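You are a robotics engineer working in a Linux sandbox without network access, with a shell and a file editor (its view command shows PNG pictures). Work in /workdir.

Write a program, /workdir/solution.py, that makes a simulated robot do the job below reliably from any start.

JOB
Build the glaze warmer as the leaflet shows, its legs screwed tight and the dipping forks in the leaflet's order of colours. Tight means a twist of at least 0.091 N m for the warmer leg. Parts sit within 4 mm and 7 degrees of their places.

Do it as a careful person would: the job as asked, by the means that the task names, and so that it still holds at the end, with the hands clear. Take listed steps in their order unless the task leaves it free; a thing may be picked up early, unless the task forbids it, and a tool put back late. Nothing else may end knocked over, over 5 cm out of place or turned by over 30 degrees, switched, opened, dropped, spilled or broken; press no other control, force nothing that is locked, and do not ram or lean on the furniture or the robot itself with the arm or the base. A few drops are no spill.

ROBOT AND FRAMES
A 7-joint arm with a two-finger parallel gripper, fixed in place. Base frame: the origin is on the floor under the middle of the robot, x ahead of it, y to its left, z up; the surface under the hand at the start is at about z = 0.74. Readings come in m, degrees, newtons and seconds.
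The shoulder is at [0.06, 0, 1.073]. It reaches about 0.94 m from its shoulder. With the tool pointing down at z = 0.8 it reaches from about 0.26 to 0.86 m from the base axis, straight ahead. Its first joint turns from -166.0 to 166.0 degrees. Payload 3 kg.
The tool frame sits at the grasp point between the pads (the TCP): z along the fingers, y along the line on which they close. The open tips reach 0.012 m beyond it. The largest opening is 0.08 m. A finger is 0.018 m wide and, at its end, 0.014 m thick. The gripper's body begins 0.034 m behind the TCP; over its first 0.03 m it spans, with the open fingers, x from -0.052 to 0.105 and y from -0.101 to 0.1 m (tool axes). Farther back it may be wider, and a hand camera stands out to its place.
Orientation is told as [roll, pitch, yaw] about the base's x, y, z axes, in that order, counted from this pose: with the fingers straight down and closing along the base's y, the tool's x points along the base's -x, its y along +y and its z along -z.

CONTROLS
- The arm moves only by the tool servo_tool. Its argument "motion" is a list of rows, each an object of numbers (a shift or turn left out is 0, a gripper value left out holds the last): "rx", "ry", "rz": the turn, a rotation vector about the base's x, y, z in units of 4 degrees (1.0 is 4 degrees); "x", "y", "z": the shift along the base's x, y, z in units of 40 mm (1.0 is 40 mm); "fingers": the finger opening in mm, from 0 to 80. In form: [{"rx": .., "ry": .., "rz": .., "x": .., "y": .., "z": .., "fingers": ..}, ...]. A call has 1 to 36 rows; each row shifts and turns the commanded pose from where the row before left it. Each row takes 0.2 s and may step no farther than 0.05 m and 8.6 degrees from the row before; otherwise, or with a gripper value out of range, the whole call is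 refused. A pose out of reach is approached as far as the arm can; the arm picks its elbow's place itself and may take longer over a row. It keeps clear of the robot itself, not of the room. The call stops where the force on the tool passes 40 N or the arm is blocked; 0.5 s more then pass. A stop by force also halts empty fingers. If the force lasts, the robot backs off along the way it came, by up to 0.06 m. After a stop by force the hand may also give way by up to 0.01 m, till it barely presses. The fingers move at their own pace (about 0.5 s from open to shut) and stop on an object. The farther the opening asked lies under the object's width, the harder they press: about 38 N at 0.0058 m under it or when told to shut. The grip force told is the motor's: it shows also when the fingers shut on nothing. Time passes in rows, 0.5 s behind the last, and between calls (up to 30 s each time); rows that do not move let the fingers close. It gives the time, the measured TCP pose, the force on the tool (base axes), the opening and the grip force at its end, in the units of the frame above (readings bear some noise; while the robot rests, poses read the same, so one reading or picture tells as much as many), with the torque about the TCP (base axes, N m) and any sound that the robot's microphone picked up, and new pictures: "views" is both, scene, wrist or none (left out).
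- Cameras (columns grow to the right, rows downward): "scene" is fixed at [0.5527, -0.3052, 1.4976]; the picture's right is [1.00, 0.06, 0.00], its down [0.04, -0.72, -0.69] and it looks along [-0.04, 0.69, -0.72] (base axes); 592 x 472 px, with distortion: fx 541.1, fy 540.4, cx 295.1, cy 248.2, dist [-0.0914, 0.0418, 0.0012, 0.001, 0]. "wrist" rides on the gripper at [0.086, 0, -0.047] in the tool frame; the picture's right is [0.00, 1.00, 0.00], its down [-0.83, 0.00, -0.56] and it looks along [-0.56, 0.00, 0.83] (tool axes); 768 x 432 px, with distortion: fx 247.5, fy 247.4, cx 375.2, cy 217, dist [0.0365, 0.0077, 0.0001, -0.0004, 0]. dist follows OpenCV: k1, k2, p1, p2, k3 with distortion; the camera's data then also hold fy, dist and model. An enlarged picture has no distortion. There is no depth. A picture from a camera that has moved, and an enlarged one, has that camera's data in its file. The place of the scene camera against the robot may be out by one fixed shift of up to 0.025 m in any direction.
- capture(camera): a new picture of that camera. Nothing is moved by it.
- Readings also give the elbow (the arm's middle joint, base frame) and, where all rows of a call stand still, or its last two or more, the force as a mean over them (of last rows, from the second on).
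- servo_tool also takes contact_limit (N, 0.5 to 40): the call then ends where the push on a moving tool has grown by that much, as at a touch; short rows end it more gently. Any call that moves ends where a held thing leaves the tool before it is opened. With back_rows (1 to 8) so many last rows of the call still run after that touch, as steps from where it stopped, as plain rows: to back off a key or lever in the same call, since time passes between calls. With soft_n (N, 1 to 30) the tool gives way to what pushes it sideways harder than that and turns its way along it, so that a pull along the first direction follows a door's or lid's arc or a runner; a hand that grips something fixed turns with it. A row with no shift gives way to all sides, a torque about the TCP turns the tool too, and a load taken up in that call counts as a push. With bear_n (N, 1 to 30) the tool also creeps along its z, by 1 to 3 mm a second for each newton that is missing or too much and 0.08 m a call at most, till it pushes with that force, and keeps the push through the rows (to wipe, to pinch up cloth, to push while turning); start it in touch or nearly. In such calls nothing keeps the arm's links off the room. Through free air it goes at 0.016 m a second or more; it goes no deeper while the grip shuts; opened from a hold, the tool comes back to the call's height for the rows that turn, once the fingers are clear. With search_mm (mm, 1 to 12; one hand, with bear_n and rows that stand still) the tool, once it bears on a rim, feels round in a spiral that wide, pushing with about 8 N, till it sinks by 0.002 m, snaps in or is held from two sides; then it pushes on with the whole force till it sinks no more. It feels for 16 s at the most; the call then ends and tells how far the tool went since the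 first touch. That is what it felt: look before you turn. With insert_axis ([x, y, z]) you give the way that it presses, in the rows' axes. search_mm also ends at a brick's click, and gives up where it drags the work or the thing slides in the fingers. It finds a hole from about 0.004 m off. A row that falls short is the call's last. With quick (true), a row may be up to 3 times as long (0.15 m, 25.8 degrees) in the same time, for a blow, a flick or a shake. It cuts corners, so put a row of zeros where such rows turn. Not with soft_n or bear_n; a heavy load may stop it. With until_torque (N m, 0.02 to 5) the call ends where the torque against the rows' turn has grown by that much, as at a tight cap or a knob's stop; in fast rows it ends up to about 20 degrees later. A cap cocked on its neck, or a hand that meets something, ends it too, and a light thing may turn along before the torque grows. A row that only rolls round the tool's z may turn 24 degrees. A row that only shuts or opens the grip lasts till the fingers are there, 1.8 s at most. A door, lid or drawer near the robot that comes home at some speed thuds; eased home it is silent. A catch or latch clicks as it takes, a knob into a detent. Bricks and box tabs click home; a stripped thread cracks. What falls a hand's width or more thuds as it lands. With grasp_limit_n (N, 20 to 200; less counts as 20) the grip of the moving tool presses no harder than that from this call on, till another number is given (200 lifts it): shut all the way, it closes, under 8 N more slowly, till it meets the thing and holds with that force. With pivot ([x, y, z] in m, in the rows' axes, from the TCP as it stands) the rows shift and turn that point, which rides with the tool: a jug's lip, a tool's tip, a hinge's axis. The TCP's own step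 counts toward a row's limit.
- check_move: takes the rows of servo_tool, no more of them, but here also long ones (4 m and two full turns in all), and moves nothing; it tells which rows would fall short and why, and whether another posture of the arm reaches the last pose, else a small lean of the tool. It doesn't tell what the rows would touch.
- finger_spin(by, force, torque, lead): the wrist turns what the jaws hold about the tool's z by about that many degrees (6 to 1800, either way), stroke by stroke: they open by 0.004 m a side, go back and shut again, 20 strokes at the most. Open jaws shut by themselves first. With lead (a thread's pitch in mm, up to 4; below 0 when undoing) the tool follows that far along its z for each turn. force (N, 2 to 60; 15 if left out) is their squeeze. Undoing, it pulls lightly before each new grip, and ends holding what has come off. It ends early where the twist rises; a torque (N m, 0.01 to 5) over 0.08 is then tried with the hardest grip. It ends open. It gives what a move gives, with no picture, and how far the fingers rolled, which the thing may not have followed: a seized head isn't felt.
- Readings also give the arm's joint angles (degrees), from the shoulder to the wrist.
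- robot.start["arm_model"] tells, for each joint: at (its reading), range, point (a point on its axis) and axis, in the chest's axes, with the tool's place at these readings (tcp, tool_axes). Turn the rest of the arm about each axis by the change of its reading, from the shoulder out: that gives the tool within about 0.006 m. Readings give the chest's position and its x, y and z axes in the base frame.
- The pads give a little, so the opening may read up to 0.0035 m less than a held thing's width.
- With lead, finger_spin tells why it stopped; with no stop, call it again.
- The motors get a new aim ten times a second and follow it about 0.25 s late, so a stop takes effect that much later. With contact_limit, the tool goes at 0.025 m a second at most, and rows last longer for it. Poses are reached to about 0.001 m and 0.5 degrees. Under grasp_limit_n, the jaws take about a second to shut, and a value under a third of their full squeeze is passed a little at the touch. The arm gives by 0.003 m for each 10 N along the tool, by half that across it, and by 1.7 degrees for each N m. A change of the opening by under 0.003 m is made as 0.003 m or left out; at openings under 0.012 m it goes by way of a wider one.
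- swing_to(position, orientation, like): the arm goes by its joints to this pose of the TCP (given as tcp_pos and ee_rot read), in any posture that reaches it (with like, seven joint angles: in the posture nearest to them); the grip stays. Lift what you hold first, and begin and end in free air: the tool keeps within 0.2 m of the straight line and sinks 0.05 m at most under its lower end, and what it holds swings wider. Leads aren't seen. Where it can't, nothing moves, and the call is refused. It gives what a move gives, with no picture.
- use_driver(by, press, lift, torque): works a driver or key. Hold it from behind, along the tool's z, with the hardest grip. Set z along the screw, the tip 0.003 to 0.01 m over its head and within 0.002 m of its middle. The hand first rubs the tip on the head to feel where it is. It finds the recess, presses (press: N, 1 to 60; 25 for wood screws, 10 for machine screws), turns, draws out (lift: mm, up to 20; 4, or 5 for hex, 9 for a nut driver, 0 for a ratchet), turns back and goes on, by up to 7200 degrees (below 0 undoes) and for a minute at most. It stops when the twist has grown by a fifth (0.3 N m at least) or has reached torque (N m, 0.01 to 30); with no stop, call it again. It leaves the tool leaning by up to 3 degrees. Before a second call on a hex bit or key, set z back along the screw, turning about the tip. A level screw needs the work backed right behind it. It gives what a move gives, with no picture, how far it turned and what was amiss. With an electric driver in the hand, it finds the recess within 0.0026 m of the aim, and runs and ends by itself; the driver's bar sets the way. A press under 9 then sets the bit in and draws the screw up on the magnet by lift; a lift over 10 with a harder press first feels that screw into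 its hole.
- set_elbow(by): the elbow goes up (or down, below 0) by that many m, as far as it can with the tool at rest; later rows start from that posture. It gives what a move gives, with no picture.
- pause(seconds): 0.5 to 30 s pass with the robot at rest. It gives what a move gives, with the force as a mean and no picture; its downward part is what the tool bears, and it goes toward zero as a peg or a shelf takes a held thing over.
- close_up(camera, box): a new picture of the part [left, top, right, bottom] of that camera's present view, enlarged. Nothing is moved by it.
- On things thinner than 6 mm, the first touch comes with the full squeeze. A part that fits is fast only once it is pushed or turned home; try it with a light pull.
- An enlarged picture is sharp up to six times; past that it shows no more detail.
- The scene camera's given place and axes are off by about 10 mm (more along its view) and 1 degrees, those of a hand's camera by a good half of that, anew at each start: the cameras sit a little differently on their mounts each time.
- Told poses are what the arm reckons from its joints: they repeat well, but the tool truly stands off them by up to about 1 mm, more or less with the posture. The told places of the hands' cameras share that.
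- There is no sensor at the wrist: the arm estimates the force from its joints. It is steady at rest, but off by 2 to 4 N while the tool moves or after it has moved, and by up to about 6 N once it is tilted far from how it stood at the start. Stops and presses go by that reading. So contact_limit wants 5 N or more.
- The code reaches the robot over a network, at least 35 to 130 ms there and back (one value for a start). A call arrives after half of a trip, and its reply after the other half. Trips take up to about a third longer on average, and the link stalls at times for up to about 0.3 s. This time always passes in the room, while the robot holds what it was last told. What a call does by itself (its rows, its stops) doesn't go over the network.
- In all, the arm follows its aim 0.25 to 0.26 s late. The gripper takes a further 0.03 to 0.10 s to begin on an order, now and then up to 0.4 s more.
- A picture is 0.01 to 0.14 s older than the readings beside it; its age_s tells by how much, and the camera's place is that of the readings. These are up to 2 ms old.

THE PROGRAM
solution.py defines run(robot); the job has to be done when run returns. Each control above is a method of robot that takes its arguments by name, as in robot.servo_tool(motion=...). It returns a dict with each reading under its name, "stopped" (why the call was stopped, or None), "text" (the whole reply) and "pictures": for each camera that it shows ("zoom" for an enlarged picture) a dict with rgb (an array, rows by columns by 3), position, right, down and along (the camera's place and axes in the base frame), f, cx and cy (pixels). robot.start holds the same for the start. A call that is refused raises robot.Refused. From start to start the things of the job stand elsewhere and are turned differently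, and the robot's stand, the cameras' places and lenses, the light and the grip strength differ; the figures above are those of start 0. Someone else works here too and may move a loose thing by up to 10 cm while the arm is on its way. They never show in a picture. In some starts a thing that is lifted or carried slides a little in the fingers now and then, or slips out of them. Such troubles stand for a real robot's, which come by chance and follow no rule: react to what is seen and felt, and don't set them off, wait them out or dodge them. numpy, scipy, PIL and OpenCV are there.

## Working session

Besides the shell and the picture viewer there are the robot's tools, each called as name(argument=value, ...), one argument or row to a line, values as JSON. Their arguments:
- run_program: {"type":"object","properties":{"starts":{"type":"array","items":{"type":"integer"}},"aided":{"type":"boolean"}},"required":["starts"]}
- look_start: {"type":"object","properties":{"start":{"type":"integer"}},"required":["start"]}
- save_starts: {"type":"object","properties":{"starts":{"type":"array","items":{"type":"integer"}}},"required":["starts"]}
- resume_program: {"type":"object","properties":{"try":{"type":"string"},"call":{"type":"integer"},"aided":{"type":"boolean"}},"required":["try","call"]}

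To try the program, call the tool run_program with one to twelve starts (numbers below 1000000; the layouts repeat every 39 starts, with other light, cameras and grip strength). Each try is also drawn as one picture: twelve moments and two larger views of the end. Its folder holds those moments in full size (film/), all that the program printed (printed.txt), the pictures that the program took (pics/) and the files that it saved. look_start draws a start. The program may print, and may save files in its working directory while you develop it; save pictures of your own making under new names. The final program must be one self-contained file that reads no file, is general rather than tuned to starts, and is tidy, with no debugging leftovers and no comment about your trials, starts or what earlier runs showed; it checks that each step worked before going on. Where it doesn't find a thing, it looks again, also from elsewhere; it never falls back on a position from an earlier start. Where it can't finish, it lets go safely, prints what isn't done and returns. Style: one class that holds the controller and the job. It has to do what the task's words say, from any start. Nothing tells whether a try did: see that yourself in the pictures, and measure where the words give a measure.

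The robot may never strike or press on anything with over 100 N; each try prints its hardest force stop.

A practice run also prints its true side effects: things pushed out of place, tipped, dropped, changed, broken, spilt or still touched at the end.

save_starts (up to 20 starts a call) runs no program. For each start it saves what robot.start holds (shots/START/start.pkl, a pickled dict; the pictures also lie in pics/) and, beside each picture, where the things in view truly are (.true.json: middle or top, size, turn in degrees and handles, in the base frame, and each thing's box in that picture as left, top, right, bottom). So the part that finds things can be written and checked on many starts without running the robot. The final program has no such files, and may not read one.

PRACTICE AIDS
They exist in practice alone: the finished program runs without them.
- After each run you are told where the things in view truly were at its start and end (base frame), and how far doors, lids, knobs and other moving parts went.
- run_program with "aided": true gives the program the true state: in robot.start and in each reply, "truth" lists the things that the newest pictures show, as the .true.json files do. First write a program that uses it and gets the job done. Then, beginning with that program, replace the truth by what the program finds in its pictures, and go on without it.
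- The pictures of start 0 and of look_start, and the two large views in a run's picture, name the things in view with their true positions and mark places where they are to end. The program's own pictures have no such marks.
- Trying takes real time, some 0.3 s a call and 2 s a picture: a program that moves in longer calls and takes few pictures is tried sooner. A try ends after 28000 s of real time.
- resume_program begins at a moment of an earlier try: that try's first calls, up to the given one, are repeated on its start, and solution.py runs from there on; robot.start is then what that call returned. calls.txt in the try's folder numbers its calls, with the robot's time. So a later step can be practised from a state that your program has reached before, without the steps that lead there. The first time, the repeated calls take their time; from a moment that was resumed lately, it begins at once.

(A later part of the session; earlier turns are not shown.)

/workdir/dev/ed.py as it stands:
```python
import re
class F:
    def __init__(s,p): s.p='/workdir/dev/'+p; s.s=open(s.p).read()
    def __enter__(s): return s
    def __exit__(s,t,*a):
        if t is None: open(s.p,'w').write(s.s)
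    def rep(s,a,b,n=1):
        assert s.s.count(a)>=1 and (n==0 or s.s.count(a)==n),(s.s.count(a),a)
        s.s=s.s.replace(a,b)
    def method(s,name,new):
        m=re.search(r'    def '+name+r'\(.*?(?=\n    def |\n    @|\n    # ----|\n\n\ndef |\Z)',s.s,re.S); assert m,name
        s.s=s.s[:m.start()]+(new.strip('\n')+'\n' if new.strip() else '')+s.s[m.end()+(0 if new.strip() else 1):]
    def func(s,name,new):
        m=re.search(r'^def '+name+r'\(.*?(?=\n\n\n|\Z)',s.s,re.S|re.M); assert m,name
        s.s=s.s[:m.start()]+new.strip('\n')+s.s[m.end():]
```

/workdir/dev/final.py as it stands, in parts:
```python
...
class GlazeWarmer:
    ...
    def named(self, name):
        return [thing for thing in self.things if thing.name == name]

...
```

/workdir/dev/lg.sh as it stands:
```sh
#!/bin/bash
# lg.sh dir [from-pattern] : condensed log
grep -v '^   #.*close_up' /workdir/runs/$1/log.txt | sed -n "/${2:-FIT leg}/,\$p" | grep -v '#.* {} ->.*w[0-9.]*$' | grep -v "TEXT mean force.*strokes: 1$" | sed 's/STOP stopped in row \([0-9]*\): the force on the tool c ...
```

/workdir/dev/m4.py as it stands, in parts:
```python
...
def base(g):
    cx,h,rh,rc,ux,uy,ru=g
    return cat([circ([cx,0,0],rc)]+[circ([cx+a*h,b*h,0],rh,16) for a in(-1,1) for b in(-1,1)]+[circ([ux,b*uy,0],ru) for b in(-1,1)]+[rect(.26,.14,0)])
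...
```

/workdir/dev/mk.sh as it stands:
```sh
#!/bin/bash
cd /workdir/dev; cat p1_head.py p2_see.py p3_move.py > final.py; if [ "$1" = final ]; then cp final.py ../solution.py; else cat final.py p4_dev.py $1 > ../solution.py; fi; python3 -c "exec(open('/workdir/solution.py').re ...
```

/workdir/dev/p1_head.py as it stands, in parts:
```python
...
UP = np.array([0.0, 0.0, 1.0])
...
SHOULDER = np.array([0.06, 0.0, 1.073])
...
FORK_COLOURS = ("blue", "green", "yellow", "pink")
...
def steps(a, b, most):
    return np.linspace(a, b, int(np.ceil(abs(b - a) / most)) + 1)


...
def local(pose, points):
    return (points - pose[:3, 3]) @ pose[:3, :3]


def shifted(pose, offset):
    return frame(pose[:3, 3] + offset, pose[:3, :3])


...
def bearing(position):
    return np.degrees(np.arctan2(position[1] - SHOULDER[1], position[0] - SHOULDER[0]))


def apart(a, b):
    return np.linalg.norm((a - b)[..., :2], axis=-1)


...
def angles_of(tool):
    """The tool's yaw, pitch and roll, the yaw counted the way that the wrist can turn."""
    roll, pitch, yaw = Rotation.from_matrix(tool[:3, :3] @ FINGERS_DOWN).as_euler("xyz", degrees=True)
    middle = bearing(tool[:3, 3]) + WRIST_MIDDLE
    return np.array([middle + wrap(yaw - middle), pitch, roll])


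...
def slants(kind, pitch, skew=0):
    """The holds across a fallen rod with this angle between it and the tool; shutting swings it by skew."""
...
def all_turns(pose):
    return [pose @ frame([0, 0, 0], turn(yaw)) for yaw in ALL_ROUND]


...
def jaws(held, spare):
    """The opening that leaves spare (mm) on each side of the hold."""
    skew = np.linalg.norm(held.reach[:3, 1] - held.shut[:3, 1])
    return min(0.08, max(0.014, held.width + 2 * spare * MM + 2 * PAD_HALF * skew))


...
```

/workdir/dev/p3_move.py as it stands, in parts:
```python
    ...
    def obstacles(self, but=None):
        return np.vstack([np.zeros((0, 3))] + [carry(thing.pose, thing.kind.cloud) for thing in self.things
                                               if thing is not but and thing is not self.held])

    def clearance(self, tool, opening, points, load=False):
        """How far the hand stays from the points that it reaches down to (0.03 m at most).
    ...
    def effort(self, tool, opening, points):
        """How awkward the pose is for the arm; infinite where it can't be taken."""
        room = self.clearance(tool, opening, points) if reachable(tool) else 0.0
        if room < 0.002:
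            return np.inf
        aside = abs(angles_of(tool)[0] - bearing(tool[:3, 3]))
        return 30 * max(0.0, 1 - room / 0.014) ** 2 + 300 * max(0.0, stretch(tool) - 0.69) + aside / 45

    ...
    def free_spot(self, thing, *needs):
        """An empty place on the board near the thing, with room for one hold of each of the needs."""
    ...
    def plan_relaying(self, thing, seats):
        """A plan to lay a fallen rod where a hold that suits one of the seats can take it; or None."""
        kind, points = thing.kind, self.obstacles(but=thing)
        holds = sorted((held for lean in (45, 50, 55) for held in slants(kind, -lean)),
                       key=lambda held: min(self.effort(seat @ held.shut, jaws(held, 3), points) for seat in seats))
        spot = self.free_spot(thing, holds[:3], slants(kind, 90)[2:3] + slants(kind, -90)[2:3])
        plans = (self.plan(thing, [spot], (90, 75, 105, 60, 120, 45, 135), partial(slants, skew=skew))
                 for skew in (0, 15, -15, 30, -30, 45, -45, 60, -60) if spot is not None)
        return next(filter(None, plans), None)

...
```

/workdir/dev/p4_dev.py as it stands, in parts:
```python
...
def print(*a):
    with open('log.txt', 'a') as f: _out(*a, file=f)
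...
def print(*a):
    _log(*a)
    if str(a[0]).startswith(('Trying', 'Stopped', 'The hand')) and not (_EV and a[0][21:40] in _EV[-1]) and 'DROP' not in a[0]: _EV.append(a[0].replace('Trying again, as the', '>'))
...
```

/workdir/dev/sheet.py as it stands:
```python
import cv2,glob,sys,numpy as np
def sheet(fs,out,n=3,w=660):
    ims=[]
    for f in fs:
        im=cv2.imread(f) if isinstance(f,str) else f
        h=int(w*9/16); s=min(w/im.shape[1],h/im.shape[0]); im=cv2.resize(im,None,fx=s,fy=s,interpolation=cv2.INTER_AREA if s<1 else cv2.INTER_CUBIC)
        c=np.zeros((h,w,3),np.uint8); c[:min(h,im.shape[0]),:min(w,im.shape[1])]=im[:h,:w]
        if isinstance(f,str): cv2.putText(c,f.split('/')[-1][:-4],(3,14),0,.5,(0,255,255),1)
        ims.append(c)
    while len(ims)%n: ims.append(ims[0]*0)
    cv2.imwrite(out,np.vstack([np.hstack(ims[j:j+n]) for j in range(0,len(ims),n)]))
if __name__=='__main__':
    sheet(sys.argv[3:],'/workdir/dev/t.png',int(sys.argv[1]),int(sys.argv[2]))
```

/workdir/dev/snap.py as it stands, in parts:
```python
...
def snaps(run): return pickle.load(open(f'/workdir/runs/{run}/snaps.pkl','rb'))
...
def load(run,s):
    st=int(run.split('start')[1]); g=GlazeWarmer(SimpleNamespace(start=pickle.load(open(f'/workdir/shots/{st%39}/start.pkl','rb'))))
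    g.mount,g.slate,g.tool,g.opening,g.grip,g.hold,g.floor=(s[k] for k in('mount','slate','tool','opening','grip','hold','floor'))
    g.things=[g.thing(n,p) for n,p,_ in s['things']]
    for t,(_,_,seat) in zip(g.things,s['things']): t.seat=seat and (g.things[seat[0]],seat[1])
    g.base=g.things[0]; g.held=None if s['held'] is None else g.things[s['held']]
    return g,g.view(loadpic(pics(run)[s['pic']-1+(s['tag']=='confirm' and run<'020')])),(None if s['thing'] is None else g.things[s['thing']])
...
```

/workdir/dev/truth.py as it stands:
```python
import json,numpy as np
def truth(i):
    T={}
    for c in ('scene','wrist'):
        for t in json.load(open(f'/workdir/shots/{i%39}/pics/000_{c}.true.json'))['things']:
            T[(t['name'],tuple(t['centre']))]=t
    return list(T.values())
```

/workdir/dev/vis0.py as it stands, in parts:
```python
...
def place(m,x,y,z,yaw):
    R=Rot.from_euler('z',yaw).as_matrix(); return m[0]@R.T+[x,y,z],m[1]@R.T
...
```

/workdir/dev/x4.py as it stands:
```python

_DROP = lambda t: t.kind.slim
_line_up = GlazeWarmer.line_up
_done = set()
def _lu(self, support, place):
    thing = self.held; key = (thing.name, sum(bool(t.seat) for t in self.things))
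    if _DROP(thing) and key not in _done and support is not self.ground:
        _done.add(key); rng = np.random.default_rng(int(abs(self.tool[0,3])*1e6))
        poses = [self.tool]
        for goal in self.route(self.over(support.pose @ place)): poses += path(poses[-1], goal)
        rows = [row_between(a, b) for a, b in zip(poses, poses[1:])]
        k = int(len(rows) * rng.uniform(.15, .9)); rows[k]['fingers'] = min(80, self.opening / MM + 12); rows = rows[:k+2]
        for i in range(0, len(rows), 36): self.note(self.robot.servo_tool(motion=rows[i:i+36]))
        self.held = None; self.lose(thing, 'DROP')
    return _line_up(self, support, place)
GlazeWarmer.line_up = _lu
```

run_program(
  starts=[1,20,26],
)

```text
start 1: the program ran to its end; ended at 1233 s after 457 calls; force stops 0; side effects: none; picture: runs/024_start1/film.png
truly, at the start (base frame, m): warmer base middle [0.481, 0.389, 0.758], turned 132.0 degrees; candle holder middle [0.296, 0.723, 0.759], turned 1.0 degrees; tealight middle [0.305, 0.616, 0.758], turned -64.0 degrees; wind screen middle [0.234, 0.668, 0.766], turned -147.0 degrees; top plate middle [0.419, 0.663, 0.766], turned -45.0 degrees; glaze pot middle [0.748, 0.37, 0.775], turned -53.0 degrees; glaze pot lid middle [0.614, 0.506, 0.765], turned -70.0 degrees; dip cup middle [0.674, 0.244, 0.767], turned -121.0 degrees; dip cup middle [0.844, 0.228, 0.767], turned 160.0 degrees; blue dipping fork middle [0.666, 0.14, 0.811], turned -45.0 degrees; green dipping fork middle [0.603, 0.203, 0.811], turned -45.0 degrees; yellow dipping fork middle [0.698, 0.108, 0.811], turned -45.0 degrees; pink dipping fork middle [0.635, 0.171, 0.811], turned -45.0 degrees; warmer leg middle [0.221, 0.585, 0.798], turned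 -45.0 degrees; warmer leg middle [0.253, 0.553, 0.798], turned -45.0 degrees; warmer leg middle [0.285, 0.521, 0.798], turned -45.0 degrees
truly, at the end (base frame, m): warmer base middle [0.481, 0.389, 0.758], turned 132.0 degrees; candle holder middle [0.296, 0.723, 0.759], turned 1.0 degrees; tealight middle [0.305, 0.616, 0.758], turned -64.0 degrees; wind screen middle [0.234, 0.668, 0.766], turned -147.0 degrees; top plate middle [0.419, 0.663, 0.766], turned -45.0 degrees; glaze pot middle [0.748, 0.37, 0.775], turned -53.0 degrees; glaze pot lid middle [0.615, 0.506, 0.765], turned -70.0 degrees; dip cup middle [0.844, 0.228, 0.767], turned 160.0 degrees; green dipping fork middle [0.603, 0.203, 0.811], turned -45.0 degrees; warmer leg middle [0.221, 0.585, 0.798], turned -46.0 degrees; warmer leg middle [0.513, 0.543, 0.758], turned 50.0 degrees; warmer leg middle [0.515, 0.287, 0.799], turned 48.0 degrees; warmer leg middle [0.578, 0.345, 0.799], turned 132.0 degrees; beech work board middle [0.537, 0.424, 0.745], turned -45.0 degrees; warmer leaflet middle [0.71, 0.645, 0.873], turned -45.0 degrees; plate rest middle [0.414, 0.668, 0.757], turned -45.0 degrees
#34 leg DROP (lift 23 way 129) | #89 leg DROP (lift 23 way 230) | #99 relay | #163 leg DROP (lift 23 way 212) | #173 relay | #188 relay | #203 relay | #218 relay | #235 relay | #249 relay | #264 relay | #278 relay | #292 relay | #307 relay | #321 relay | #336 relay | #350 relay | #364 relay | #378 relay | #393 relay | #407 relay | #421 relay | #436 relay

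start 20: the program ran to its end; ended at 839 s after 268 calls; force stops 0; side effects: none; picture: runs/024_start20/film.png
truly, at the start (base frame, m): warmer base middle [0.424, 0.323, 0.758], turned -46.0 degrees; candle holder middle [0.31, 0.477, 0.759], turned -46.0 degrees; tealight middle [0.224, 0.561, 0.758], turned -129.0 degrees; wind screen middle [0.236, 0.667, 0.766], turned -98.0 degrees; top plate middle [0.349, 0.602, 0.766], turned -46.0 degrees; glaze pot middle [0.763, 0.203, 0.775], turned -116.0 degrees; glaze pot lid middle [0.538, 0.429, 0.765], turned 146.0 degrees; dip cup middle [0.684, 0.292, 0.767], turned 107.0 degrees; dip cup middle [0.645, 0.132, 0.767], turned -163.0 degrees; blue dipping fork middle [0.587, 0.074, 0.811], turned -46.0 degrees; green dipping fork middle [0.525, 0.139, 0.811], turned -46.0 degrees; yellow dipping fork middle [0.619, 0.042, 0.811], turned -46.0 degrees; pink dipping fork middle [0.556, 0.107, 0.811], turned -46.0 degrees; warmer leg middle [0.15, 0.528, 0.798], turned -46.0 degrees; warmer leg middle [0.181, 0.496, 0.798], turned -46.0 degrees; warmer leg middle [0.212, 0.463, 0.798], turned -46.0 degrees
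truly, at the end (base frame, m): warmer base middle [0.422, 0.322, 0.758], turned -46.0 degrees; candle holder middle [0.287, 0.506, 0.759], turned -52.0 degrees; tealight middle [0.224, 0.561, 0.758], turned -129.0 degrees; wind screen middle [0.236, 0.667, 0.766], turned -98.0 degrees; top plate middle [0.349, 0.602, 0.766], turned -46.0 degrees; glaze pot middle [0.763, 0.203, 0.775], turned -116.0 degrees; glaze pot lid middle [0.538, 0.429, 0.765], turned 146.0 degrees; warmer leg middle [0.324, 0.363, 0.799], turned 118.0 degrees; warmer leg middle [0.386, 0.422, 0.799], turned -128.0 degrees; warmer leg middle [0.383, 0.301, 0.799], turned -4.0 degrees; warmer leg middle [0.445, 0.36, 0.799], turned 166.0 degrees; beech work board middle [0.464, 0.361, 0.745], turned -46.0 degrees; leg block middle [0.197, 0.48, 0.758], turned -46.0 degrees; plate rest middle [0.344, 0.607, 0.757], turned -46.0 degrees; warmer leaflet middle [0.695, 0.584, 0.873], turned -53.0 degrees
#35 leg DROP (lift 23 way 147) | #90 leg DROP (lift 23 way 162) | #145 leg DROP (lift 27 way 183) | #155 relay | #217 leg DROP (lift 23 way 48) | #242 search leg

start 26: the program ran to its end; ended at 1078 s after 352 calls; force stops 0; side effects: none; picture: runs/024_start26/film.png
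truly, at the start (base frame, m): warmer base middle [0.467, 0.347, 0.758], turned -46.0 degrees; candle holder middle [0.352, 0.501, 0.759], turned -46.0 degrees; tealight middle [0.298, 0.556, 0.758], turned -46.0 degrees; wind screen middle [0.218, 0.654, 0.766], turned 19.0 degrees; top plate middle [0.391, 0.626, 0.766], turned -46.0 degrees; glaze pot middle [0.77, 0.271, 0.775], turned 158.0 degrees; glaze pot lid middle [0.551, 0.472, 0.765], turned -121.0 degrees; dip cup middle [0.643, 0.225, 0.767], turned -46.0 degrees; dip cup middle [0.738, 0.115, 0.767], turned 20.0 degrees; blue dipping fork middle [0.632, 0.1, 0.811], turned -46.0 degrees; green dipping fork middle [0.569, 0.164, 0.811], turned -46.0 degrees; yellow dipping fork middle [0.664, 0.067, 0.811], turned -46.0 degrees; pink dipping fork middle [0.601, 0.132, 0.811], turned -46.0 degrees; warmer leg middle [0.192, 0.55, 0.798], turned -46.0 degrees; warmer leg middle [0.224, 0.518, 0.798], turned -46.0 degrees; warmer leg middle [0.255, 0.486, 0.798], turned -46.0 degrees
truly, at the end (base frame, m): warmer base middle [0.468, 0.347, 0.758], turned -46.0 degrees; candle holder middle [0.36, 0.529, 0.759], turned -64.0 degrees; tealight middle [0.298, 0.556, 0.758], turned -46.0 degrees; wind screen middle [0.219, 0.654, 0.766], turned 19.0 degrees; top plate middle [0.391, 0.626, 0.766], turned -46.0 degrees; glaze pot middle [0.77, 0.271, 0.775], turned 158.0 degrees; glaze pot lid middle [0.551, 0.472, 0.765], turned -121.0 degrees; dip cup middle [0.643, 0.225, 0.767], turned -46.0 degrees; dip cup middle [0.738, 0.115, 0.767], turned 20.0 degrees; blue dipping fork middle [0.632, 0.1, 0.811], turned -46.0 degrees; green dipping fork middle [0.57, 0.164, 0.811], turned -46.0 degrees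; yellow dipping fork middle [0.664, 0.067, 0.811], turned -46.0 degrees; pink dipping fork middle [0.601, 0.132, 0.811], turned -46.0 degrees; warmer leg middle [0.368, 0.387, 0.799], turned 65.0 degrees; warmer leg middle [0.43, 0.447, 0.799], turned 46.0 degrees; warmer leg middle [0.428, 0.326, 0.799], turned 58.0 degrees
#34 leg DROP (lift 23 way 68) | #44 relay | #51 leg slipped out of the fingers (lift 11 way 0) | #61 relay | #87 leg slipped out of the fingers (lift 16 way 1) | #140 leg DROP (lift 22 way 207) | #150 relay | #213 leg DROP (lift 27 way 150) | #223 relay | #284 leg DROP (lift 23 way 237) | #294 relay | #321 leg slid [1. 1. 3.] [ 0. -1. -0.] sh0.94 lift 22 way 313
```

```bash
cd /workdir; dev/lg.sh 024_start1 "DROP (lift 23 way 212" 170 | grep -v "settle_rod 2" | head -42; echo; dev/lg.sh 024_start20 "DROP (lift 23 way 48" 170 | grep -v "settle_rod 2" | head -40
```

```text
!!leg DROP (lift 23 way 212)
Trying again, as the leg DROP.
!!track_base from [516.8 349.1 765.2] yaw 132.1 lean 0.0
!!base [516. 347.7 765.2] yaw 131.8 lean 0.0
 detect_rod leg []
 detect_rod leg ['[371.1 510.8 773. ] yaw -32.4 lean 90.0']
 plan leg None
!!relay
 spot [541.6 519.6 757.2] yaw -45.0 lean 90.0
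 plan leg pick [-32.37 0.05 -0. ] put [140.29 0. -0. ] at z 54
 take leg at [371.1 510.8 773. ] yaw -32.4 lean 90.0
 settle_rod 1 share 0.95 misfit 0.7 [371. 511.4 772.6] yaw 147.5 lean 89.8
 #178 t538 sv 6 {'cl': 8} -> [416.6 482.6 780. ] [-0.1, -0.4, -32.5] F[-0.6, 2.5, -1.5] w26.4
 #179 t539 sv 5 {'cl': 6} -> [416.5 482.8 778.1] [0.0, 0.1, -32.6] F[-1.3, 0.9, 3.1] w26.4
 grip share 1.00 [53.78 0.81 5.78] axis [-57.29 -0. ]
 took True
 grip share 0.97 [52.02 0.95 6.27] axis [-57.29 -0. ]
 support board n 0 share 0.00 shift [0. 0. 0.] dyaw 0.00; held-seat [-0.9 1.14 18.44] lean 89.32
 goal [502.4 553.86 763.06]
 #186 t554 sv 7 {'cl': 6} -> [502.2 553.5 762.1] [0.2, 0.3, 139.9] F[0.1, 1.0, 0.6] w15.0
 plan leg None
!!relay
 spot [541.6 519.6 757.2] yaw -45.0 lean 90.0
 plan leg pick [-39.71 0. 0. ] put [-39.71 0. 0. ] at z 14
 take leg at [541.6 519.6 757.2] yaw -45.0 lean 90.0
 settle_rod 1 share 1.00 misfit 2.0 [542.6 520.4 756.6] yaw 140.0 lean 90.3
 #193 t592 sv 6 {'cl': 8} -> [531.8 528.8 763.7] [0.0, -0.1, -39.7] F[-0.8, 1.3, -0.2] w26.0
 #194 t593 sv 5 {'cl': 6} -> [531.5 529.1 762.2] [-0.2, -0.5, -40.0] F[-1.1, 0.6, 0.4] w25.7 TOUCH5
 grip share 0.98 [-14.58 0.68 5.71] axis [57.3 0. ]
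 took True
 grip share 0.98 [-14.63 0.49 5.71] axis [57.3 0. ]
 support board n 0 share 0.00 shift [0. 0. 0.] dyaw 0.00; held-seat [ 0.44 0.71 19.11] lean 89.92
 goal [530.06 528.59 762.89]
 #201 t600 sv 8 {'cl': 6} -> [529.9 528. 762.3] [0.3, 0.0, -40.0] F[1.4, 3.2, 0.1] w15.0
 plan leg None
!!relay
 spot [541.6 519.6 757.2] yaw -45.0 lean 90.0
 plan leg pick [-39.71 0. 0. ] put [-39.71 0. 0. ] at z 14
 take leg at [541.6 519.6 757.2] yaw -45.0 lean 90.0
 settle_rod 1 share 1.00 misfit 0.9 [541. 519.3 756.7] yaw 139.8 lean 90.3
 #208 t629 sv 6 {'cl': 8} -> [529.8 527.7 763.7] [-0.5, -0.2, -40.5] F[-0.2, 1.9, -0.8] w26.0
 #209 t631 sv 5 {'cl': 6} -> [530.9 528.4 762.2] [0.1, -0.6, -40.0] F[-0.2, 0.7, 1.1] w25.7 TOUCH5

!!leg DROP (lift 23 way 48)
Trying again, as the leg DROP.
!!track_base from [385.7 363.6 765.2] yaw -46.8 lean 0.0
!!base [385.6 362.4 765.2] yaw -46.6 lean 0.0
 detect_rod leg []
 detect_rod leg ['[148.9 506. 773.3] yaw -41.3 lean 90.0']
 plan leg pick [138.72 -35. 0. ] put [133.39 55. 0. ] at z 46
 take leg at [148.9 506. 773.3] yaw -41.3 lean 90.0
 settle_rod 1 share 0.97 misfit 0.8 [148.6 506.3 772.9] yaw -41.2 lean 90.2
 #231 t686 sv 6 {'cl': 8} -> [184. 476.2 783.5] [0.1, -35.2, 139.1] F[0.9, 1.1, 2.2] w25.7
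 #232 t688 sv 9 {'cl': 6} -> [184.1 476.2 780.6] [-0.5, -35.4, 138.9] F[-0.1, 2.3, 2.1] w25.7 TOUCH7
 grip share 0.98 [-33.56 -1.15 33.09] axis [46.95 0.01]
 took True
 grip share 0.93 [-35.51 -1.05 30.52] axis [48.17 0.03]
 support base n 46 share 1.00 shift [ 1.04 -0.37 0.4 ] dyaw -0.04; held-seat [-3.55 3.16 18.08] lean 2.22
 grip share 1.00 [-35.46 -1.01 30.26] axis [48.16 0.09]
 support base n 53 share 1.00 shift [ 0.02 -0.16 0.8 ] dyaw -0.00; held-seat [-0.26 -0.45 19.39] lean 0.22
 goal [320.76 367.55 809.21]
 #241 t700 sv 4 {'cl': 7} -> [321.5 367.7 815.3] [0.0, 57.4, 133.3] F[0.8, 1.8, -3.9] w14.8
 #242 t702 sv 6 {'cl': 7} -> [321.1 368.2 812.1] [0.0, 57.4, 133.3] F[0.4, 1.2, -2.6] w14.8 TOUCH5
 #243 t710 sv 2 {'bear_n': 8, 'search_mm': 3, 'insert_axis': [0, 0, -1]} -> [319.1 369. 809.4] [0.1, 57.4, 133.1] F[1.7, 2.3, -4.2] w14.9 STOP stopped in row 2: it sank a
 TEXT mean force: [1.13, 1.91, 2.65] | the tool went since the first touch: [-0.0018, 0.0006, -0.0026] | stopped in row 2: it sank and bears again, or is held from two si
 #246 t718 sv 11 {'cl': 8} -> [326.3 363.6 813.7] [0.1, 0.0, 133.5] F[0.7, 1.6, -0.7] w25.9
 TEXT mean force: [1.42, 1.98, 0.16] | fingers rolled: 150.0 | strokes: 2
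 TEXT mean force: [0.98, 1.52, 0.07] | fingers rolled: 150.0 | strokes: 2
 TEXT mean force: [1.06, 2.17, 0.63] | fingers rolled: 150.0 | strokes: 2
 TEXT mean force: [1.37, 1.12, 0.71] | fingers rolled: 150.0 | strokes: 2
 TEXT mean force: [1.38, 3.26, 0.65] | fingers rolled: 150.0 | strokes: 2
 TEXT mean force: [2.11, 1.93, -0.96] | fingers rolled: 150.0 | strokes: 2
 TEXT mean force: [1.53, 2.39, -0.56] | fingers rolled: 150.0 | strokes: 2
 #261 t834 finger_spin 0 {'by': 150, 'force': 15, 'torque': 0.1365, 'lead': 1.0} -> [323.2 362.7 811.5] [0.1, 0.4, 103.3] F[0.6, 1.0, 0.1] w25.4 STOP the twist at the wri
 TEXT mean force: [0.59, 1.06, 0.02] | fingers rolled: 22.0 | strokes: 2 | stopped: the twist at the wrist rose to the torque asked for
 CONFIRM leg share 1.00 off [-3.01 0.14 -0.61] lean 0.2 dyaw -0.0 misfit 3.1
END real 556s
EVENTS #35 leg DROP (lift 23 way 147) | #90 leg DROP (lift 23 way 162) | #145 leg DROP (lift 27 way 183) | #155 relay | #217 leg DROP (lift 23 way 48) | #242 search leg
```

```bash
cd /workdir/dev; cat > f4.py <<'E'
from snap import *
run='024_start1'; s=[s for s in snaps(run) if s['tag']=='relay'][3]
g,_,t=load(run,s); g.fork_order=FORK_COLOURS; place=g.steps()[2][2]; seat=g.base.pose@shifted(place,.003*UP); pts=g.obstacles(but=t)
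print(place[:3,3],[local(g.base.pose,o.pose[:3,3])*1000 for o in g.named('leg')],bearing(seat[:3,3]),apart(seat[:3,3],SHOULDER))
for lean in (-40,-45,-50,-55):
  for h in slants(t.kind,lean)[2:]:
    e=[g.effort(s@h.shut,jaws(h,3),pts) for s in all_turns(seat)]
    print(lean,f"z{h.shut[2,3]*1000:.0f} take {g.effort(t.pose@h.reach,jaws(h,5),pts):.1f} room {g.clearance(t.pose@h.reach,jaws(h,5),pts)*1000:.1f} {angles_of(t.pose@h.reach)} {bearing(t.pose[:3,3]):.0f} set {min(e):.1f} n {np.isfinite(e).sum()}")
E
python3 f4.py
```

```text
[ 0.04 -0.04 -0.01] [array([375.52,  62.21,  -6.09]), array([-43., -43.,  -6.]), array([-43.,  43.,  -6.]), array([ 111.11, -133.57,   -8.  ])] 41.636555611193195 0.6147419480613194
-40 z36 take inf room -4.8 [140.29  50.    -0.  ] 47 set inf n 0
-40 z46 take inf room -9.4 [140.29  50.    -0.  ] 47 set 0.9 n 8
-40 z56 take inf room -8.5 [140.29  50.    -0.  ] 47 set 0.0 n 17
-45 z36 take inf room -0.0 [140.29  45.    -0.  ] 47 set inf n 0
-45 z46 take inf room -4.9 [140.29  45.    -0.  ] 47 set 14.6 n 1
-45 z56 take inf room -4.1 [140.29  45.    -0.  ] 47 set 0.2 n 10
-50 z36 take 15.3 room 4.7 [140.29  40.    -0.  ] 47 set inf n 0
-50 z46 take inf room -0.4 [140.29  40.    -0.  ] 47 set inf n 0
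-50 z56 take inf room -0.2 [140.29  40.    -0.  ] 47 set inf n 0
-55 z36 take 6.0 room 8.9 [140.29  35.    -0.  ] 47 set inf n 0
-55 z46 take 13.8 room 5.2 [140.29  35.    -0.  ] 47 set inf n 0
-55 z56 take 13.6 room 5.3 [140.29  35.    -0.  ] 47 set inf n 0
```

```bash
cd /workdir/dev; python3 - <<'E'
from ed import F
with F('p3_move.py') as f:
    f.rep('''        holds = sorted((held for lean in (45, 50, 55) for held in slants(kind, -lean)),
                       key=lambda held: min(self.effort(seat @ held.shut, jaws(held, 3), points) for seat in seats))
        spot = self.free_spot(thing, holds[:3], slants(kind, 90)[2:3] + slants(kind, -90)[2:3])
''','''        holds = [held for lean in (45, 50, 55, 40) for held in slants(kind, -lean)[::-1]
                 if any(self.effort(seat @ held.shut, jaws(held, 3), points) < 15 for seat in seats)]
        spot = self.free_spot(thing, holds[:4], slants(kind, 90)[2:3] + slants(kind, -90)[2:3]) if holds else None
''')
E
./mk.sh x4.py
```

```text
1563 ../solution.py
```

run_program(
  starts=[1,41,43,47,50,52],
)

```text
start 1: the program ran to its end; ended at 2235 s after 824 calls; force stops 0; side effects: none; picture: runs/025_start1/film.png
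truly, at the start (base frame, m): warmer base middle [0.481, 0.389, 0.758], turned 132.0 degrees; candle holder middle [0.296, 0.723, 0.759], turned 1.0 degrees; tealight middle [0.305, 0.616, 0.758], turned -64.0 degrees; wind screen middle [0.234, 0.668, 0.766], turned -147.0 degrees; top plate middle [0.419, 0.663, 0.766], turned -45.0 degrees; glaze pot middle [0.748, 0.37, 0.775], turned -53.0 degrees; glaze pot lid middle [0.614, 0.506, 0.765], turned -70.0 degrees; dip cup middle [0.674, 0.244, 0.767], turned -121.0 degrees; dip cup middle [0.844, 0.228, 0.767], turned 160.0 degrees; blue dipping fork middle [0.666, 0.14, 0.811], turned -45.0 degrees; green dipping fork middle [0.603, 0.203, 0.811], turned -45.0 degrees; yellow dipping fork middle [0.698, 0.108, 0.811], turned -45.0 degrees; pink dipping fork middle [0.635, 0.171, 0.811], turned -45.0 degrees; warmer leg middle [0.221, 0.585, 0.798], turned -45.0 degrees; warmer leg middle [0.253, 0.553, 0.798], turned -45.0 degrees; warmer leg middle [0.285, 0.521, 0.798], turned -45.0 degrees
truly, at the end (base frame, m): warmer base middle [0.479, 0.388, 0.758], turned 132.0 degrees; top plate middle [0.503, 0.362, 0.829], turned 132.0 degrees; glaze pot middle [0.532, 0.329, 0.842], turned 133.0 degrees; glaze pot lid middle [0.515, 0.348, 0.877], turned -68.0 degrees; dip cup middle [0.444, 0.479, 0.776], turned 1.0 degrees; dip cup middle [0.394, 0.432, 0.776], turned 132.0 degrees; blue dipping fork middle [0.649, 0.366, 0.757], turned -15.0 degrees; green dipping fork middle [0.603, 0.203, 0.811], turned -45.0 degrees; pink dipping fork middle [0.635, 0.171, 0.811], turned -45.0 degrees; warmer leg middle [0.456, 0.351, 0.799], turned 88.0 degrees; warmer leg middle [0.519, 0.408, 0.799], turned 44.0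 degrees; warmer leg middle [0.513, 0.287, 0.799], turned 46.0 degrees; warmer leg middle [0.577, 0.345, 0.799], turned -177.0 degrees; beech work board middle [0.538, 0.424, 0.745], turned -45.0 degrees; fork block middle [0.651, 0.156, 0.781], turned -45.0 degrees; leg block middle [0.267, 0.536, 0.758], turned -46.0 degrees
#34 leg DROP (lift 23 way 210) | #61 search leg | #92 leg DROP (lift 23 way 99) | #102 relay | #132 leg slid [-1.  0.  2.] [ 0. -3. -0.] sh0.94 lift 27 way 311 | #139 search leg | #151 search leg | #163 search leg | #175 search leg | > leg did not go into its seat. | #212 search leg | #224 search leg | #236 search leg | #248 search leg | > leg did not go into its seat. | #287 search leg | #290 leg slid [ 3. -0. -4.] [ 0.  5. -0.] sh0.94 lift 30 way 336 | #292 leg slid [ 2.  0. -2.] [0. 3. 0.] sh0.92 lift 31 way 337 | #296 leg slid [-3.  0.  3.] [-0. -4.  0.] sh0.87 lift 31 way 336 | #299 search leg | #302 leg slid [-2.  0.  2.] [-0. -3. -0.] sh0.96 lift 39 way 333 | #311 search leg | #323 search leg | > leg did not go into its seat. | #358 search leg | #361 leg slid [ 2. -0. -2.] [-0.  3.  0.] sh0.98 lift 24 way 328 | #370 search leg | #373 leg slid [-2. -0.  3.] [-0. -4.  0.] sh0.89 lif

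start 41: the program ran to its end; ended at 1472 s after 576 calls; force stops 0; side effects: none; picture: runs/025_start41/film.png
truly, at the start (base frame, m): warmer base middle [0.53, 0.343, 0.758], turned -48.0 degrees; candle holder middle [0.402, 0.51, 0.759], turned 125.0 degrees; tealight middle [0.368, 0.558, 0.758], turned -48.0 degrees; wind screen middle [0.33, 0.683, 0.766], turned 26.0 degrees; top plate middle [0.463, 0.624, 0.766], turned -48.0 degrees; glaze pot middle [0.816, 0.248, 0.775], turned 55.0 degrees; glaze pot lid middle [0.606, 0.472, 0.765], turned 146.0 degrees; dip cup middle [0.671, 0.21, 0.767], turned -28.0 degrees; dip cup middle [0.826, 0.117, 0.767], turned -45.0 degrees; blue dipping fork middle [0.687, 0.089, 0.811], turned -48.0 degrees; green dipping fork middle [0.626, 0.156, 0.811], turned -48.0 degrees; yellow dipping fork middle [0.717, 0.056, 0.811], turned -48.0 degrees; pink dipping fork middle [0.656, 0.123, 0.811], turned -48.0 degrees; warmer leg middle [0.262, 0.555, 0.798], turned -48.0 degrees; warmer leg middle [0.293, 0.522, 0.798], turned -48.0 degrees; warmer leg middle [0.323, 0.489, 0.798], turned -48.0 degrees
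truly, at the end (base frame, m): warmer base middle [0.529, 0.342, 0.758], turned -48.0 degrees; top plate middle [0.506, 0.368, 0.829], turned -48.0 degrees; glaze pot middle [0.476, 0.401, 0.842], turned -49.0 degrees; glaze pot lid middle [0.493, 0.382, 0.877], turned -11.0 degrees; dip cup middle [0.565, 0.253, 0.776], turned -84.0 degrees; dip cup middle [0.616, 0.299, 0.776], turned 129.0 degrees; blue dipping fork middle [0.535, 0.281, 0.819], turned -6.0 degrees; green dipping fork middle [0.626, 0.156, 0.811], turned -48.0 degrees; yellow dipping fork middle [0.717, 0.056, 0.811], turned -48.0 degrees; pink dipping fork middle [0.657, 0.123, 0.811], turned -48.0 degrees; warmer leg middle [0.431, 0.385, 0.799], turned 24.0 degrees; warmer leg middle [0.49, 0.322, 0.799], turned 174.0 degrees; warmer leg middle [0.553, 0.38, 0.799], turned 31.0 degrees; beech work board middle [0.571, 0.38, 0.745], turned -48.0 degrees; fork block middle [0.672, 0.106, 0.781], turned -48.0 degrees; leg block middle [0.304, 0.503, 0.758], turned -50.0 degrees
#36 leg DROP (lift 23 way 68) | #46 relay | #80 search leg | #111 leg DROP (lift 22 way 75) | #121 relay | #187 leg DROP (lift 28 way 211) | #197 relay | #201 leg could not be reached for something in the way (lift 0 way 0) | #220 relay | #281 leg DROP (lift 23 way 179) | #291 relay | #489 blue fork DROP (lift 91 way 269) | #503 blue fork is not where it was (lift 0 way 0) | #519 blue fork is not where it was (lift 0 way 0) | #534 blue fork is not where it was (lift 0 way 0) | #546 blue fork is not where it was (lift 0 way 0) | #560 blue fork is not where it was (lift 0 way 0) | #572 blue fork is not where it was (lift 0 way 0)

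start 43: the program ran to its end; ended at 937 s after 354 calls; force stops 0; side effects: none; picture: runs/025_start43/film.png
truly, at the start (base frame, m): warmer base middle [0.357, 0.385, 0.758], turned -45.0 degrees; candle holder middle [0.234, 0.531, 0.759], turned -69.0 degrees; tealight middle [0.154, 0.602, 0.758], turned -102.0 degrees; wind screen middle [0.191, 0.752, 0.766], turned 115.0 degrees; top plate middle [0.277, 0.663, 0.766], turned -45.0 degrees; glaze pot middle [0.703, 0.262, 0.775], turned 65.0 degrees; glaze pot lid middle [0.458, 0.522, 0.765], turned 97.0 degrees; dip cup middle [0.513, 0.245, 0.767], turned 134.0 degrees; dip cup middle [0.639, 0.15, 0.767], turned -70.0 degrees; blue dipping fork middle [0.525, 0.14, 0.811], turned -45.0 degrees; green dipping fork middle [0.461, 0.203, 0.811], turned -45.0 degrees; yellow dipping fork middle [0.557, 0.108, 0.811], turned -45.0 degrees; pink dipping fork middle [0.493, 0.171, 0.811], turned -45.0 degrees; warmer leg middle [0.08, 0.585, 0.798], turned -45.0 degrees; warmer leg middle [0.111, 0.553, 0.798], turned -45.0 degrees; warmer leg middle [0.143, 0.521, 0.798], turned -45.0 degrees
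truly, at the end (base frame, m): warmer base middle [0.356, 0.384, 0.758], turned -44.0 degrees; candle holder middle [0.235, 0.531, 0.759], turned -68.0 degrees; tealight middle [0.154, 0.602, 0.758], turned -102.0 degrees; wind screen middle [0.191, 0.752, 0.766], turned 115.0 degrees; top plate middle [0.277, 0.663, 0.766], turned -45.0 degrees; glaze pot middle [0.703, 0.262, 0.775], turned 66.0 degrees; glaze pot lid middle [0.458, 0.522, 0.765], turned 97.0 degrees; dip cup middle [0.513, 0.245, 0.767], turned 134.0 degrees; dip cup middle [0.639, 0.15, 0.767], turned -70.0 degrees; blue dipping fork middle [0.525, 0.14, 0.811], turned -45.0 degrees; green dipping fork middle [0.461, 0.203, 0.811], turned -45.0 degrees; yellow dipping fork middle [0.557, 0.108, 0.811], turned -45.0 degrees; pink dipping fork middle [0.493, 0.171, 0.811], turned -45.0 degrees; warmer leg middle [0.08, 0.585, 0.798], turned -45.0 degrees; warmer leg middle [0.201, 0.509, 0.758], turned 54.0 degrees; warmer leg middle [0.318, 0.361, 0.799], turned 72.0 degrees
#34 leg DROP (lift 22 way 182) | #44 relay | #72 search leg | #103 leg DROP (lift 22 way 98) | #113 relay | #142 search leg | #173 leg DROP (lift 27 way 148) | #183 relay | #187 leg could not be reached for something in the way (lift 0 way 0) | #206 relay | #210 leg could not be reached for something in the way (lift 0 way 0) | Trying again, as not found: holder. | Stopped, as not found: holder. Not done: leg, leg, holder, tealight, screen, plate, cup, cup, pot, lid, blue fork, green fork, yellow fork, pink fork.

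start 47: the program ran to its end; ended at 597 s after 237 calls; force stops 0; side effects: none; picture: runs/025_start47/film.png
truly, at the start (base frame, m): warmer base middle [0.463, 0.353, 0.758], turned -43.0 degrees; candle holder middle [0.3, 0.555, 0.759], turned 116.0 degrees; tealight middle [0.255, 0.705, 0.758], turned 123.0 degrees; wind screen middle [0.206, 0.64, 0.766], turned 58.0 degrees; top plate middle [0.373, 0.628, 0.766], turned -43.0 degrees; glaze pot middle [0.797, 0.262, 0.775], turned 140.0 degrees; glaze pot lid middle [0.587, 0.43, 0.765], turned -143.0 degrees; dip cup middle [0.643, 0.239, 0.767], turned -43.0 degrees; dip cup middle [0.769, 0.125, 0.767], turned 120.0 degrees; blue dipping fork middle [0.639, 0.113, 0.811], turned -43.0 degrees; green dipping fork middle [0.573, 0.175, 0.811], turned -43.0 degrees; yellow dipping fork middle [0.672, 0.083, 0.811], turned -43.0 degrees; pink dipping fork middle [0.606, 0.144, 0.811], turned -43.0 degrees; warmer leg middle [0.178, 0.544, 0.798], turned -43.0 degrees; warmer leg middle [0.211, 0.513, 0.798], turned -43.0 degrees; warmer leg middle [0.244, 0.482, 0.798], turned -43.0 degrees
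truly, at the end (base frame, m): warmer base middle [0.462, 0.352, 0.758], turned -43.0 degrees; candle holder middle [0.3, 0.555, 0.759], turned 116.0 degrees; tealight middle [0.255, 0.705, 0.758], turned 123.0 degrees; wind screen middle [0.206, 0.64, 0.766], turned 58.0 degrees; top plate middle [0.373, 0.628, 0.766], turned -43.0 degrees; glaze pot middle [0.797, 0.262, 0.775], turned 140.0 degrees; glaze pot lid middle [0.587, 0.43, 0.765], turned -143.0 degrees; dip cup middle [0.643, 0.239, 0.767], turned -43.0 degrees; dip cup middle [0.769, 0.125, 0.767], turned 120.0 degrees; blue dipping fork middle [0.639, 0.113, 0.811], turned -43.0 degrees; green dipping fork middle [0.573, 0.175, 0.811], turned -43.0 degrees; yellow dipping fork middle [0.672, 0.083, 0.811], turned -43.0 degrees; pink dipping fork middle [0.606, 0.144, 0.811], turned -43.0 degrees; warmer leg middle [0.178, 0.543, 0.798], turned -44.0 degrees; warmer leg middle [0.21, 0.512, 0.798], turned -44.0 degrees; warmer leg middle [0.447, 0.359, 0.774], turned -45.0 degrees
#34 leg DROP (lift 22 way 68) | #44 relay | #110 leg DROP (lift 22 way 161) | #134 search leg | #139 search leg | #144 search leg | #149 search leg | > leg did not go into its seat. | #182 search leg | > leg did not come tight. | Stopped, as the leg did not come tight. Not done: leg, leg, leg, holder, tealight, screen, plate, cup, cup, pot, lid, blue fork, green fork, yellow fork, pink fork.

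start 50: the program ran to its end; ended at 261 s after 128 calls; force stops 0; side effects: none; picture: runs/025_start50/film.png
truly, at the start (base frame, m): warmer base middle [0.561, 0.381, 0.758], turned -46.0 degrees; candle holder middle [0.448, 0.536, 0.759], turned -46.0 degrees; tealight middle [0.359, 0.621, 0.758], turned 42.0 degrees; wind screen middle [0.304, 0.685, 0.766], turned -32.0 degrees; top plate middle [0.487, 0.661, 0.766], turned -46.0 degrees; glaze pot middle [0.915, 0.294, 0.775], turned 158.0 degrees; glaze pot lid middle [0.69, 0.456, 0.765], turned 33.0 degrees; dip cup middle [0.735, 0.257, 0.767], turned -46.0 degrees; dip cup middle [0.784, 0.196, 0.767], turned -11.0 degrees; blue dipping fork middle [0.724, 0.132, 0.811], turned -46.0 degrees; green dipping fork middle [0.662, 0.197, 0.811], turned -46.0 degrees; yellow dipping fork middle [0.755, 0.1, 0.811], turned -46.0 degrees; pink dipping fork middle [0.693, 0.164, 0.811], turned -46.0 degrees; warmer leg middle [0.288, 0.587, 0.798], turned -46.0 degrees; warmer leg middle [0.319, 0.554, 0.798], turned -46.0 degrees; warmer leg middle [0.35, 0.522, 0.798], turned -46.0 degrees
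truly, at the end (base frame, m): warmer base middle [0.561, 0.381, 0.758], turned -46.0 degrees; candle holder middle [0.447, 0.536, 0.759], turned -46.0 degrees; tealight middle [0.359, 0.621, 0.758], turned 42.0 degrees; wind screen middle [0.304, 0.685, 0.766], turned -32.0 degrees; top plate middle [0.487, 0.661, 0.766], turned -46.0 degrees; glaze pot middle [0.915, 0.294, 0.775], turned 158.0 degrees; glaze pot lid middle [0.69, 0.456, 0.765], turned 33.0 degrees; dip cup middle [0.735, 0.257, 0.767], turned -46.0 degrees; dip cup middle [0.784, 0.196, 0.767], turned -11.0 degrees; blue dipping fork middle [0.724, 0.132, 0.811], turned -46.0 degrees; green dipping fork middle [0.662, 0.197, 0.811], turned -46.0 degrees; pink dipping fork middle [0.693, 0.164, 0.811], turned -46.0 degrees; warmer leg middle [0.288, 0.587, 0.798], turned -46.0 degrees; warmer leg middle [0.319, 0.554, 0.798], turned -46.0 degrees; warmer leg middle [0.35, 0.522, 0.798], turned -46.0 degrees; warmer leg middle [0.607, 0.458, 0.768], turned -161.0 degrees
#35 leg DROP (lift 24 way 69) | #54 leg slid [-2. -0.  2.] [ 1. -4. -0.] sh0.96 lift 57 way 1 | #62 search leg | > leg did not come tight. | Stopped, as the leg did not come tight. Not done: leg, leg, leg, leg, holder, tealight, screen, plate, cup, cup, pot, lid, blue fork, green fork, yellow fork, pink fork.

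start 52: the program ran to its end; ended at 1334 s after 467 calls; force stops 0; side effects: none; picture: runs/025_start52/film.png
truly, at the start (base frame, m): warmer base middle [0.492, 0.388, 0.758], turned -44.0 degrees; candle holder middle [0.33, 0.747, 0.759], turned 146.0 degrees; tealight middle [0.321, 0.573, 0.758], turned -118.0 degrees; wind screen middle [0.26, 0.651, 0.766], turned -44.0 degrees; top plate middle [0.41, 0.665, 0.766], turned -44.0 degrees; glaze pot middle [0.826, 0.279, 0.775], turned -31.0 degrees; glaze pot lid middle [0.623, 0.492, 0.765], turned -128.0 degrees; dip cup middle [0.67, 0.27, 0.767], turned -44.0 degrees; dip cup middle [0.741, 0.2, 0.767], turned -44.0 degrees; blue dipping fork middle [0.662, 0.144, 0.811], turned -44.0 degrees; green dipping fork middle [0.598, 0.207, 0.811], turned -44.0 degrees; yellow dipping fork middle [0.694, 0.113, 0.811], turned -44.0 degrees; pink dipping fork middle [0.63, 0.176, 0.811], turned -44.0 degrees; warmer leg middle [0.213, 0.585, 0.798], turned -44.0 degrees; warmer leg middle [0.245, 0.554, 0.798], turned -44.0 degrees; warmer leg middle [0.277, 0.522, 0.798], turned -44.0 degrees
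truly, at the end (base frame, m): warmer base middle [0.492, 0.386, 0.758], turned -44.0 degrees; wind screen middle [0.452, 0.424, 0.782], turned -68.0 degrees; top plate middle [0.467, 0.411, 0.829], turned -44.0 degrees; glaze pot middle [0.436, 0.442, 0.842], turned -43.0 degrees; glaze pot lid middle [0.455, 0.424, 0.877], turned -93.0 degrees; dip cup middle [0.532, 0.3, 0.776], turned 161.0 degrees; dip cup middle [0.58, 0.348, 0.776], turned -59.0 degrees; blue dipping fork middle [0.683, 0.193, 0.757], turned 32.0 degrees; green dipping fork middle [0.598, 0.207, 0.811], turned -44.0 degrees; yellow dipping fork middle [0.695, 0.113, 0.811], turned -44.0 degrees; pink dipping fork middle [0.63, 0.176, 0.811], turned -44.0 degrees; warmer leg middle [0.391, 0.423, 0.799], turned -72.0 degrees; warmer leg middle [0.451, 0.485, 0.799], turned -24.0 degrees; warmer leg middle [0.453, 0.364, 0.799], turned -33.0 degrees; warmer leg middle [0.513, 0.425, 0.799], turned -167.0 degrees; beech work board middle [0.531, 0.427, 0.745], turned -44.0 degrees
#35 leg DROP (lift 22 way 68) | #96 leg DROP (lift 22 way 134) | #151 leg DROP (lift 22 way 184) | #161 relay | #192 search leg | #223 leg DROP (lift 22 way 167) | #233 relay | #432 blue fork DROP (lift 90 way 90) | #442 relay | > blue fork can't be reached. | #447 relay | > blue fork can't be reached. | #451 relay | > blue fork can't be reached. | #455 relay | > blue fork can't be reached. | #459 relay | > blue fork can't be reached. | #463 relay | Stopped, as the blue fork can't be reached. Not done: blue fork, green fork, yellow fork, pink fork.
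```

```bash
cd /workdir; dev/lg.sh 025_start50 "DROP" 210 | grep -v "settle_rod 2" | sed -n 7,26p; echo; dev/lg.sh 025_start1 "DROP (lift 23 way 99" 210 | grep -v "settle_rod 2" | sed -n 20,42p; ls runs/025_start50/o0[56]* runs/025_start1/o1[34]*
```

```text
 plan leg pick [-19.78 25.94 -0. ] put [ 34.04 -45. 0. ] at z 56
 take leg at [436.7 508.7 754.4] yaw 160.2 lean 70.9
 settle_rod 1 share 0.93 misfit 0.8 [436.6 509.6 754.4] yaw 159.3 lean 71.1
 #49 t99 sv 6 {'cl': 8} -> [483.4 491.8 782.3] [-0.2, 26.0, -20.6] F[2.8, 1.1, 3.0] w26.4
 #50 t101 sv 9 {'cl': 6} -> [483.4 491.8 781.2] [-0.2, 26.0, -21.2] F[3.2, 0.5, 3.7] w26.4 TOUCH6
!!leg slid [-2. -0. 2.] [ 1. -4. -0.] sh0.96 lift 57 way 1
 grip share 0.96 [31.41 -0.29 48.44] axis [-37.34 1.11]
 took True
 grip share 1.00 [30.72 0. 48.95] axis [-36.17 1.08]
 support base n 147 share 0.99 shift [-0.09 0.53 -0.16] dyaw -0.02; held-seat [ 0.53 0.53 20.16] lean 1.16
 grip share 0.93 [30.82 0.06 48.9 ] axis [-36.95 1.02]
 support base n 145 share 0.99 shift [-0.36 0.59 -0.24] dyaw 0.10; held-seat [-0.66 -1.15 18.39] lean 0.88
 grip share 0.93 [30.88 0.06 48.94] axis [-36.63 1.05]
 support base n 144 share 0.99 shift [ 0.36 -0.51 -0.37] dyaw -0.10; held-seat [ 0.29 0.58 19.64] lean 0.28
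 goal [578.31 415.82 818.66]
 #61 t114 sv 4 {'cl': 7} -> [577.7 416.6 824.3] [1.5, -40.0, 34.2] F[1.0, -1.1, -0.6] w15.2
 #62 t116 sv 6 {'cl': 7} -> [578.5 415.9 821.5] [1.5, -40.0, 34.2] F[1.0, -2.1, 1.4] w15.2 TOUCH6
 #63 t133 sv 2 {'bear_n': 8, 'search_mm': 3, 'insert_axis': [0, 0, -1]} -> [579.6 416.6 819. ] [1.6, -40.6, 34.9] F[1.3, -0.4, 4.6] w14.8
 TEXT mean force: [1.21, -1.0, 6.51] | the tool went since the first touch: [0.0008, 0.0005, -0.0024]
 #66 t142 sv 10 {'cl': 8} -> [583.8 420.8 813. ] [-0.2, 0.2, 118.9] F[-1.2, -2.4, 2.2] w25.8

 #114 t327 sv 7 {'cl': 6} -> [534.9 603.9 762.5] [0.0, -0.2, 52.3] F[0.2, 1.9, -0.5] w14.7 TOUCH7
 plan leg pick [231.91 40. 0. ] put [ 32.07 -50. 0. ] at z 46
 take leg at [547.9 622.6 757.3] yaw 33.7 lean 90.0
 settle_rod 1 share 0.89 misfit 1.9 [547.9 621.2 757.2] yaw 52.5 lean 89.8
 #122 t343 sv 5 {'cl': 8} -> [519.6 584.7 768.4] [-0.1, 39.9, -127.8] F[-1.9, -0.1, -1.5] w25.7
 #123 t345 sv 9 {'cl': 6} -> [519.9 584.5 764.7] [0.0, 39.9, -127.8] F[-2.6, -0.6, -0.5] w25.7 TOUCH8
 grip share 0.91 [29.64 -0.85 36.24] axis [-43.26 0.19]
 took True
 grip share 0.94 [30.38 0.6 36.71] axis [-43.22 0.26]
 support base n 253 share 0.97 shift [0.23 0.34 0.15] dyaw -0.01; held-seat [-5.47 23.38 22.22] lean 7.38
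!!leg slid [-1. 0. 2.] [ 0. -3. -0.] sh0.94 lift 27 way 311
 grip share 0.94 [29.14 0.62 38.48] axis [-41.38 0.38]
 support base n 252 share 0.98 shift [-0.08 0.04 0.06] dyaw 0.02; held-seat [-2.9 24.28 22. ] lean 4.74
 grip share 0.89 [30.01 0.63 37.35] axis [-42.53 0.41]
 support base n 251 share 0.97 shift [-0.08 0.02 0.25] dyaw 0.02; held-seat [-3.83 22.71 22.38] lean 6.42
 grip share 0.98 [30.34 0.97 36.74] axis [-42.99 0.35]
 support base n 254 share 0.98 shift [-0.28 0.12 0.32] dyaw -0.02; held-seat [-3.25 21.92 23.35] lean 7.13
 goal [512.53 285.98 810.25]
 #138 t364 sv 7 {'cl': 7} -> [510.8 301.4 830.2] [1.3, -41.3, 47.2] F[-2.8, 0.3, -3.3] w15.0
 #139 t369 sv 18 {'cl': 7} -> [514.2 287.8 817. ] [1.1, -40.8, 47.8] F[-1.5, 0.4, 0.2] w15.0
 #140 t381 sv 2 {'bear_n': 8, 'search_mm': 3, 'insert_axis': [0, 0, -1]} -> [514.2 288. 815.5] [1.1, -40.8, 47.8] F[-2.5, 0.3, -0.2] w15.0
 TEXT mean force: [-2.43, 0.29, -0.17] | out of reach, approached as far as the arm can: row 1, 2 (row 1: joint 6 at its end (1 is at the shoulder); short by 0.0 m and 0.0 degrees)
 grip share 0.90 [30.89 1.02 36.34] axis [-43.38 0.2 ]
runs/025_start1/o130_leg.jpg
runs/025_start1/o132_leg.jpg
runs/025_start1/o132_slid.jpg
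runs/025_start1/o134_leg.jpg
runs/025_start1/o136_leg.jpg
runs/025_start1/o142_leg.jpg
runs/025_start1/o144_leg.jpg
runs/025_start1/o146_leg.jpg
runs/025_start1/o148_leg.jpg
runs/025_start50/o054_slid.jpg
runs/025_start50/o056_leg.jpg
runs/025_start50/o058_leg.jpg
runs/025_start50/o060_leg.jpg
```

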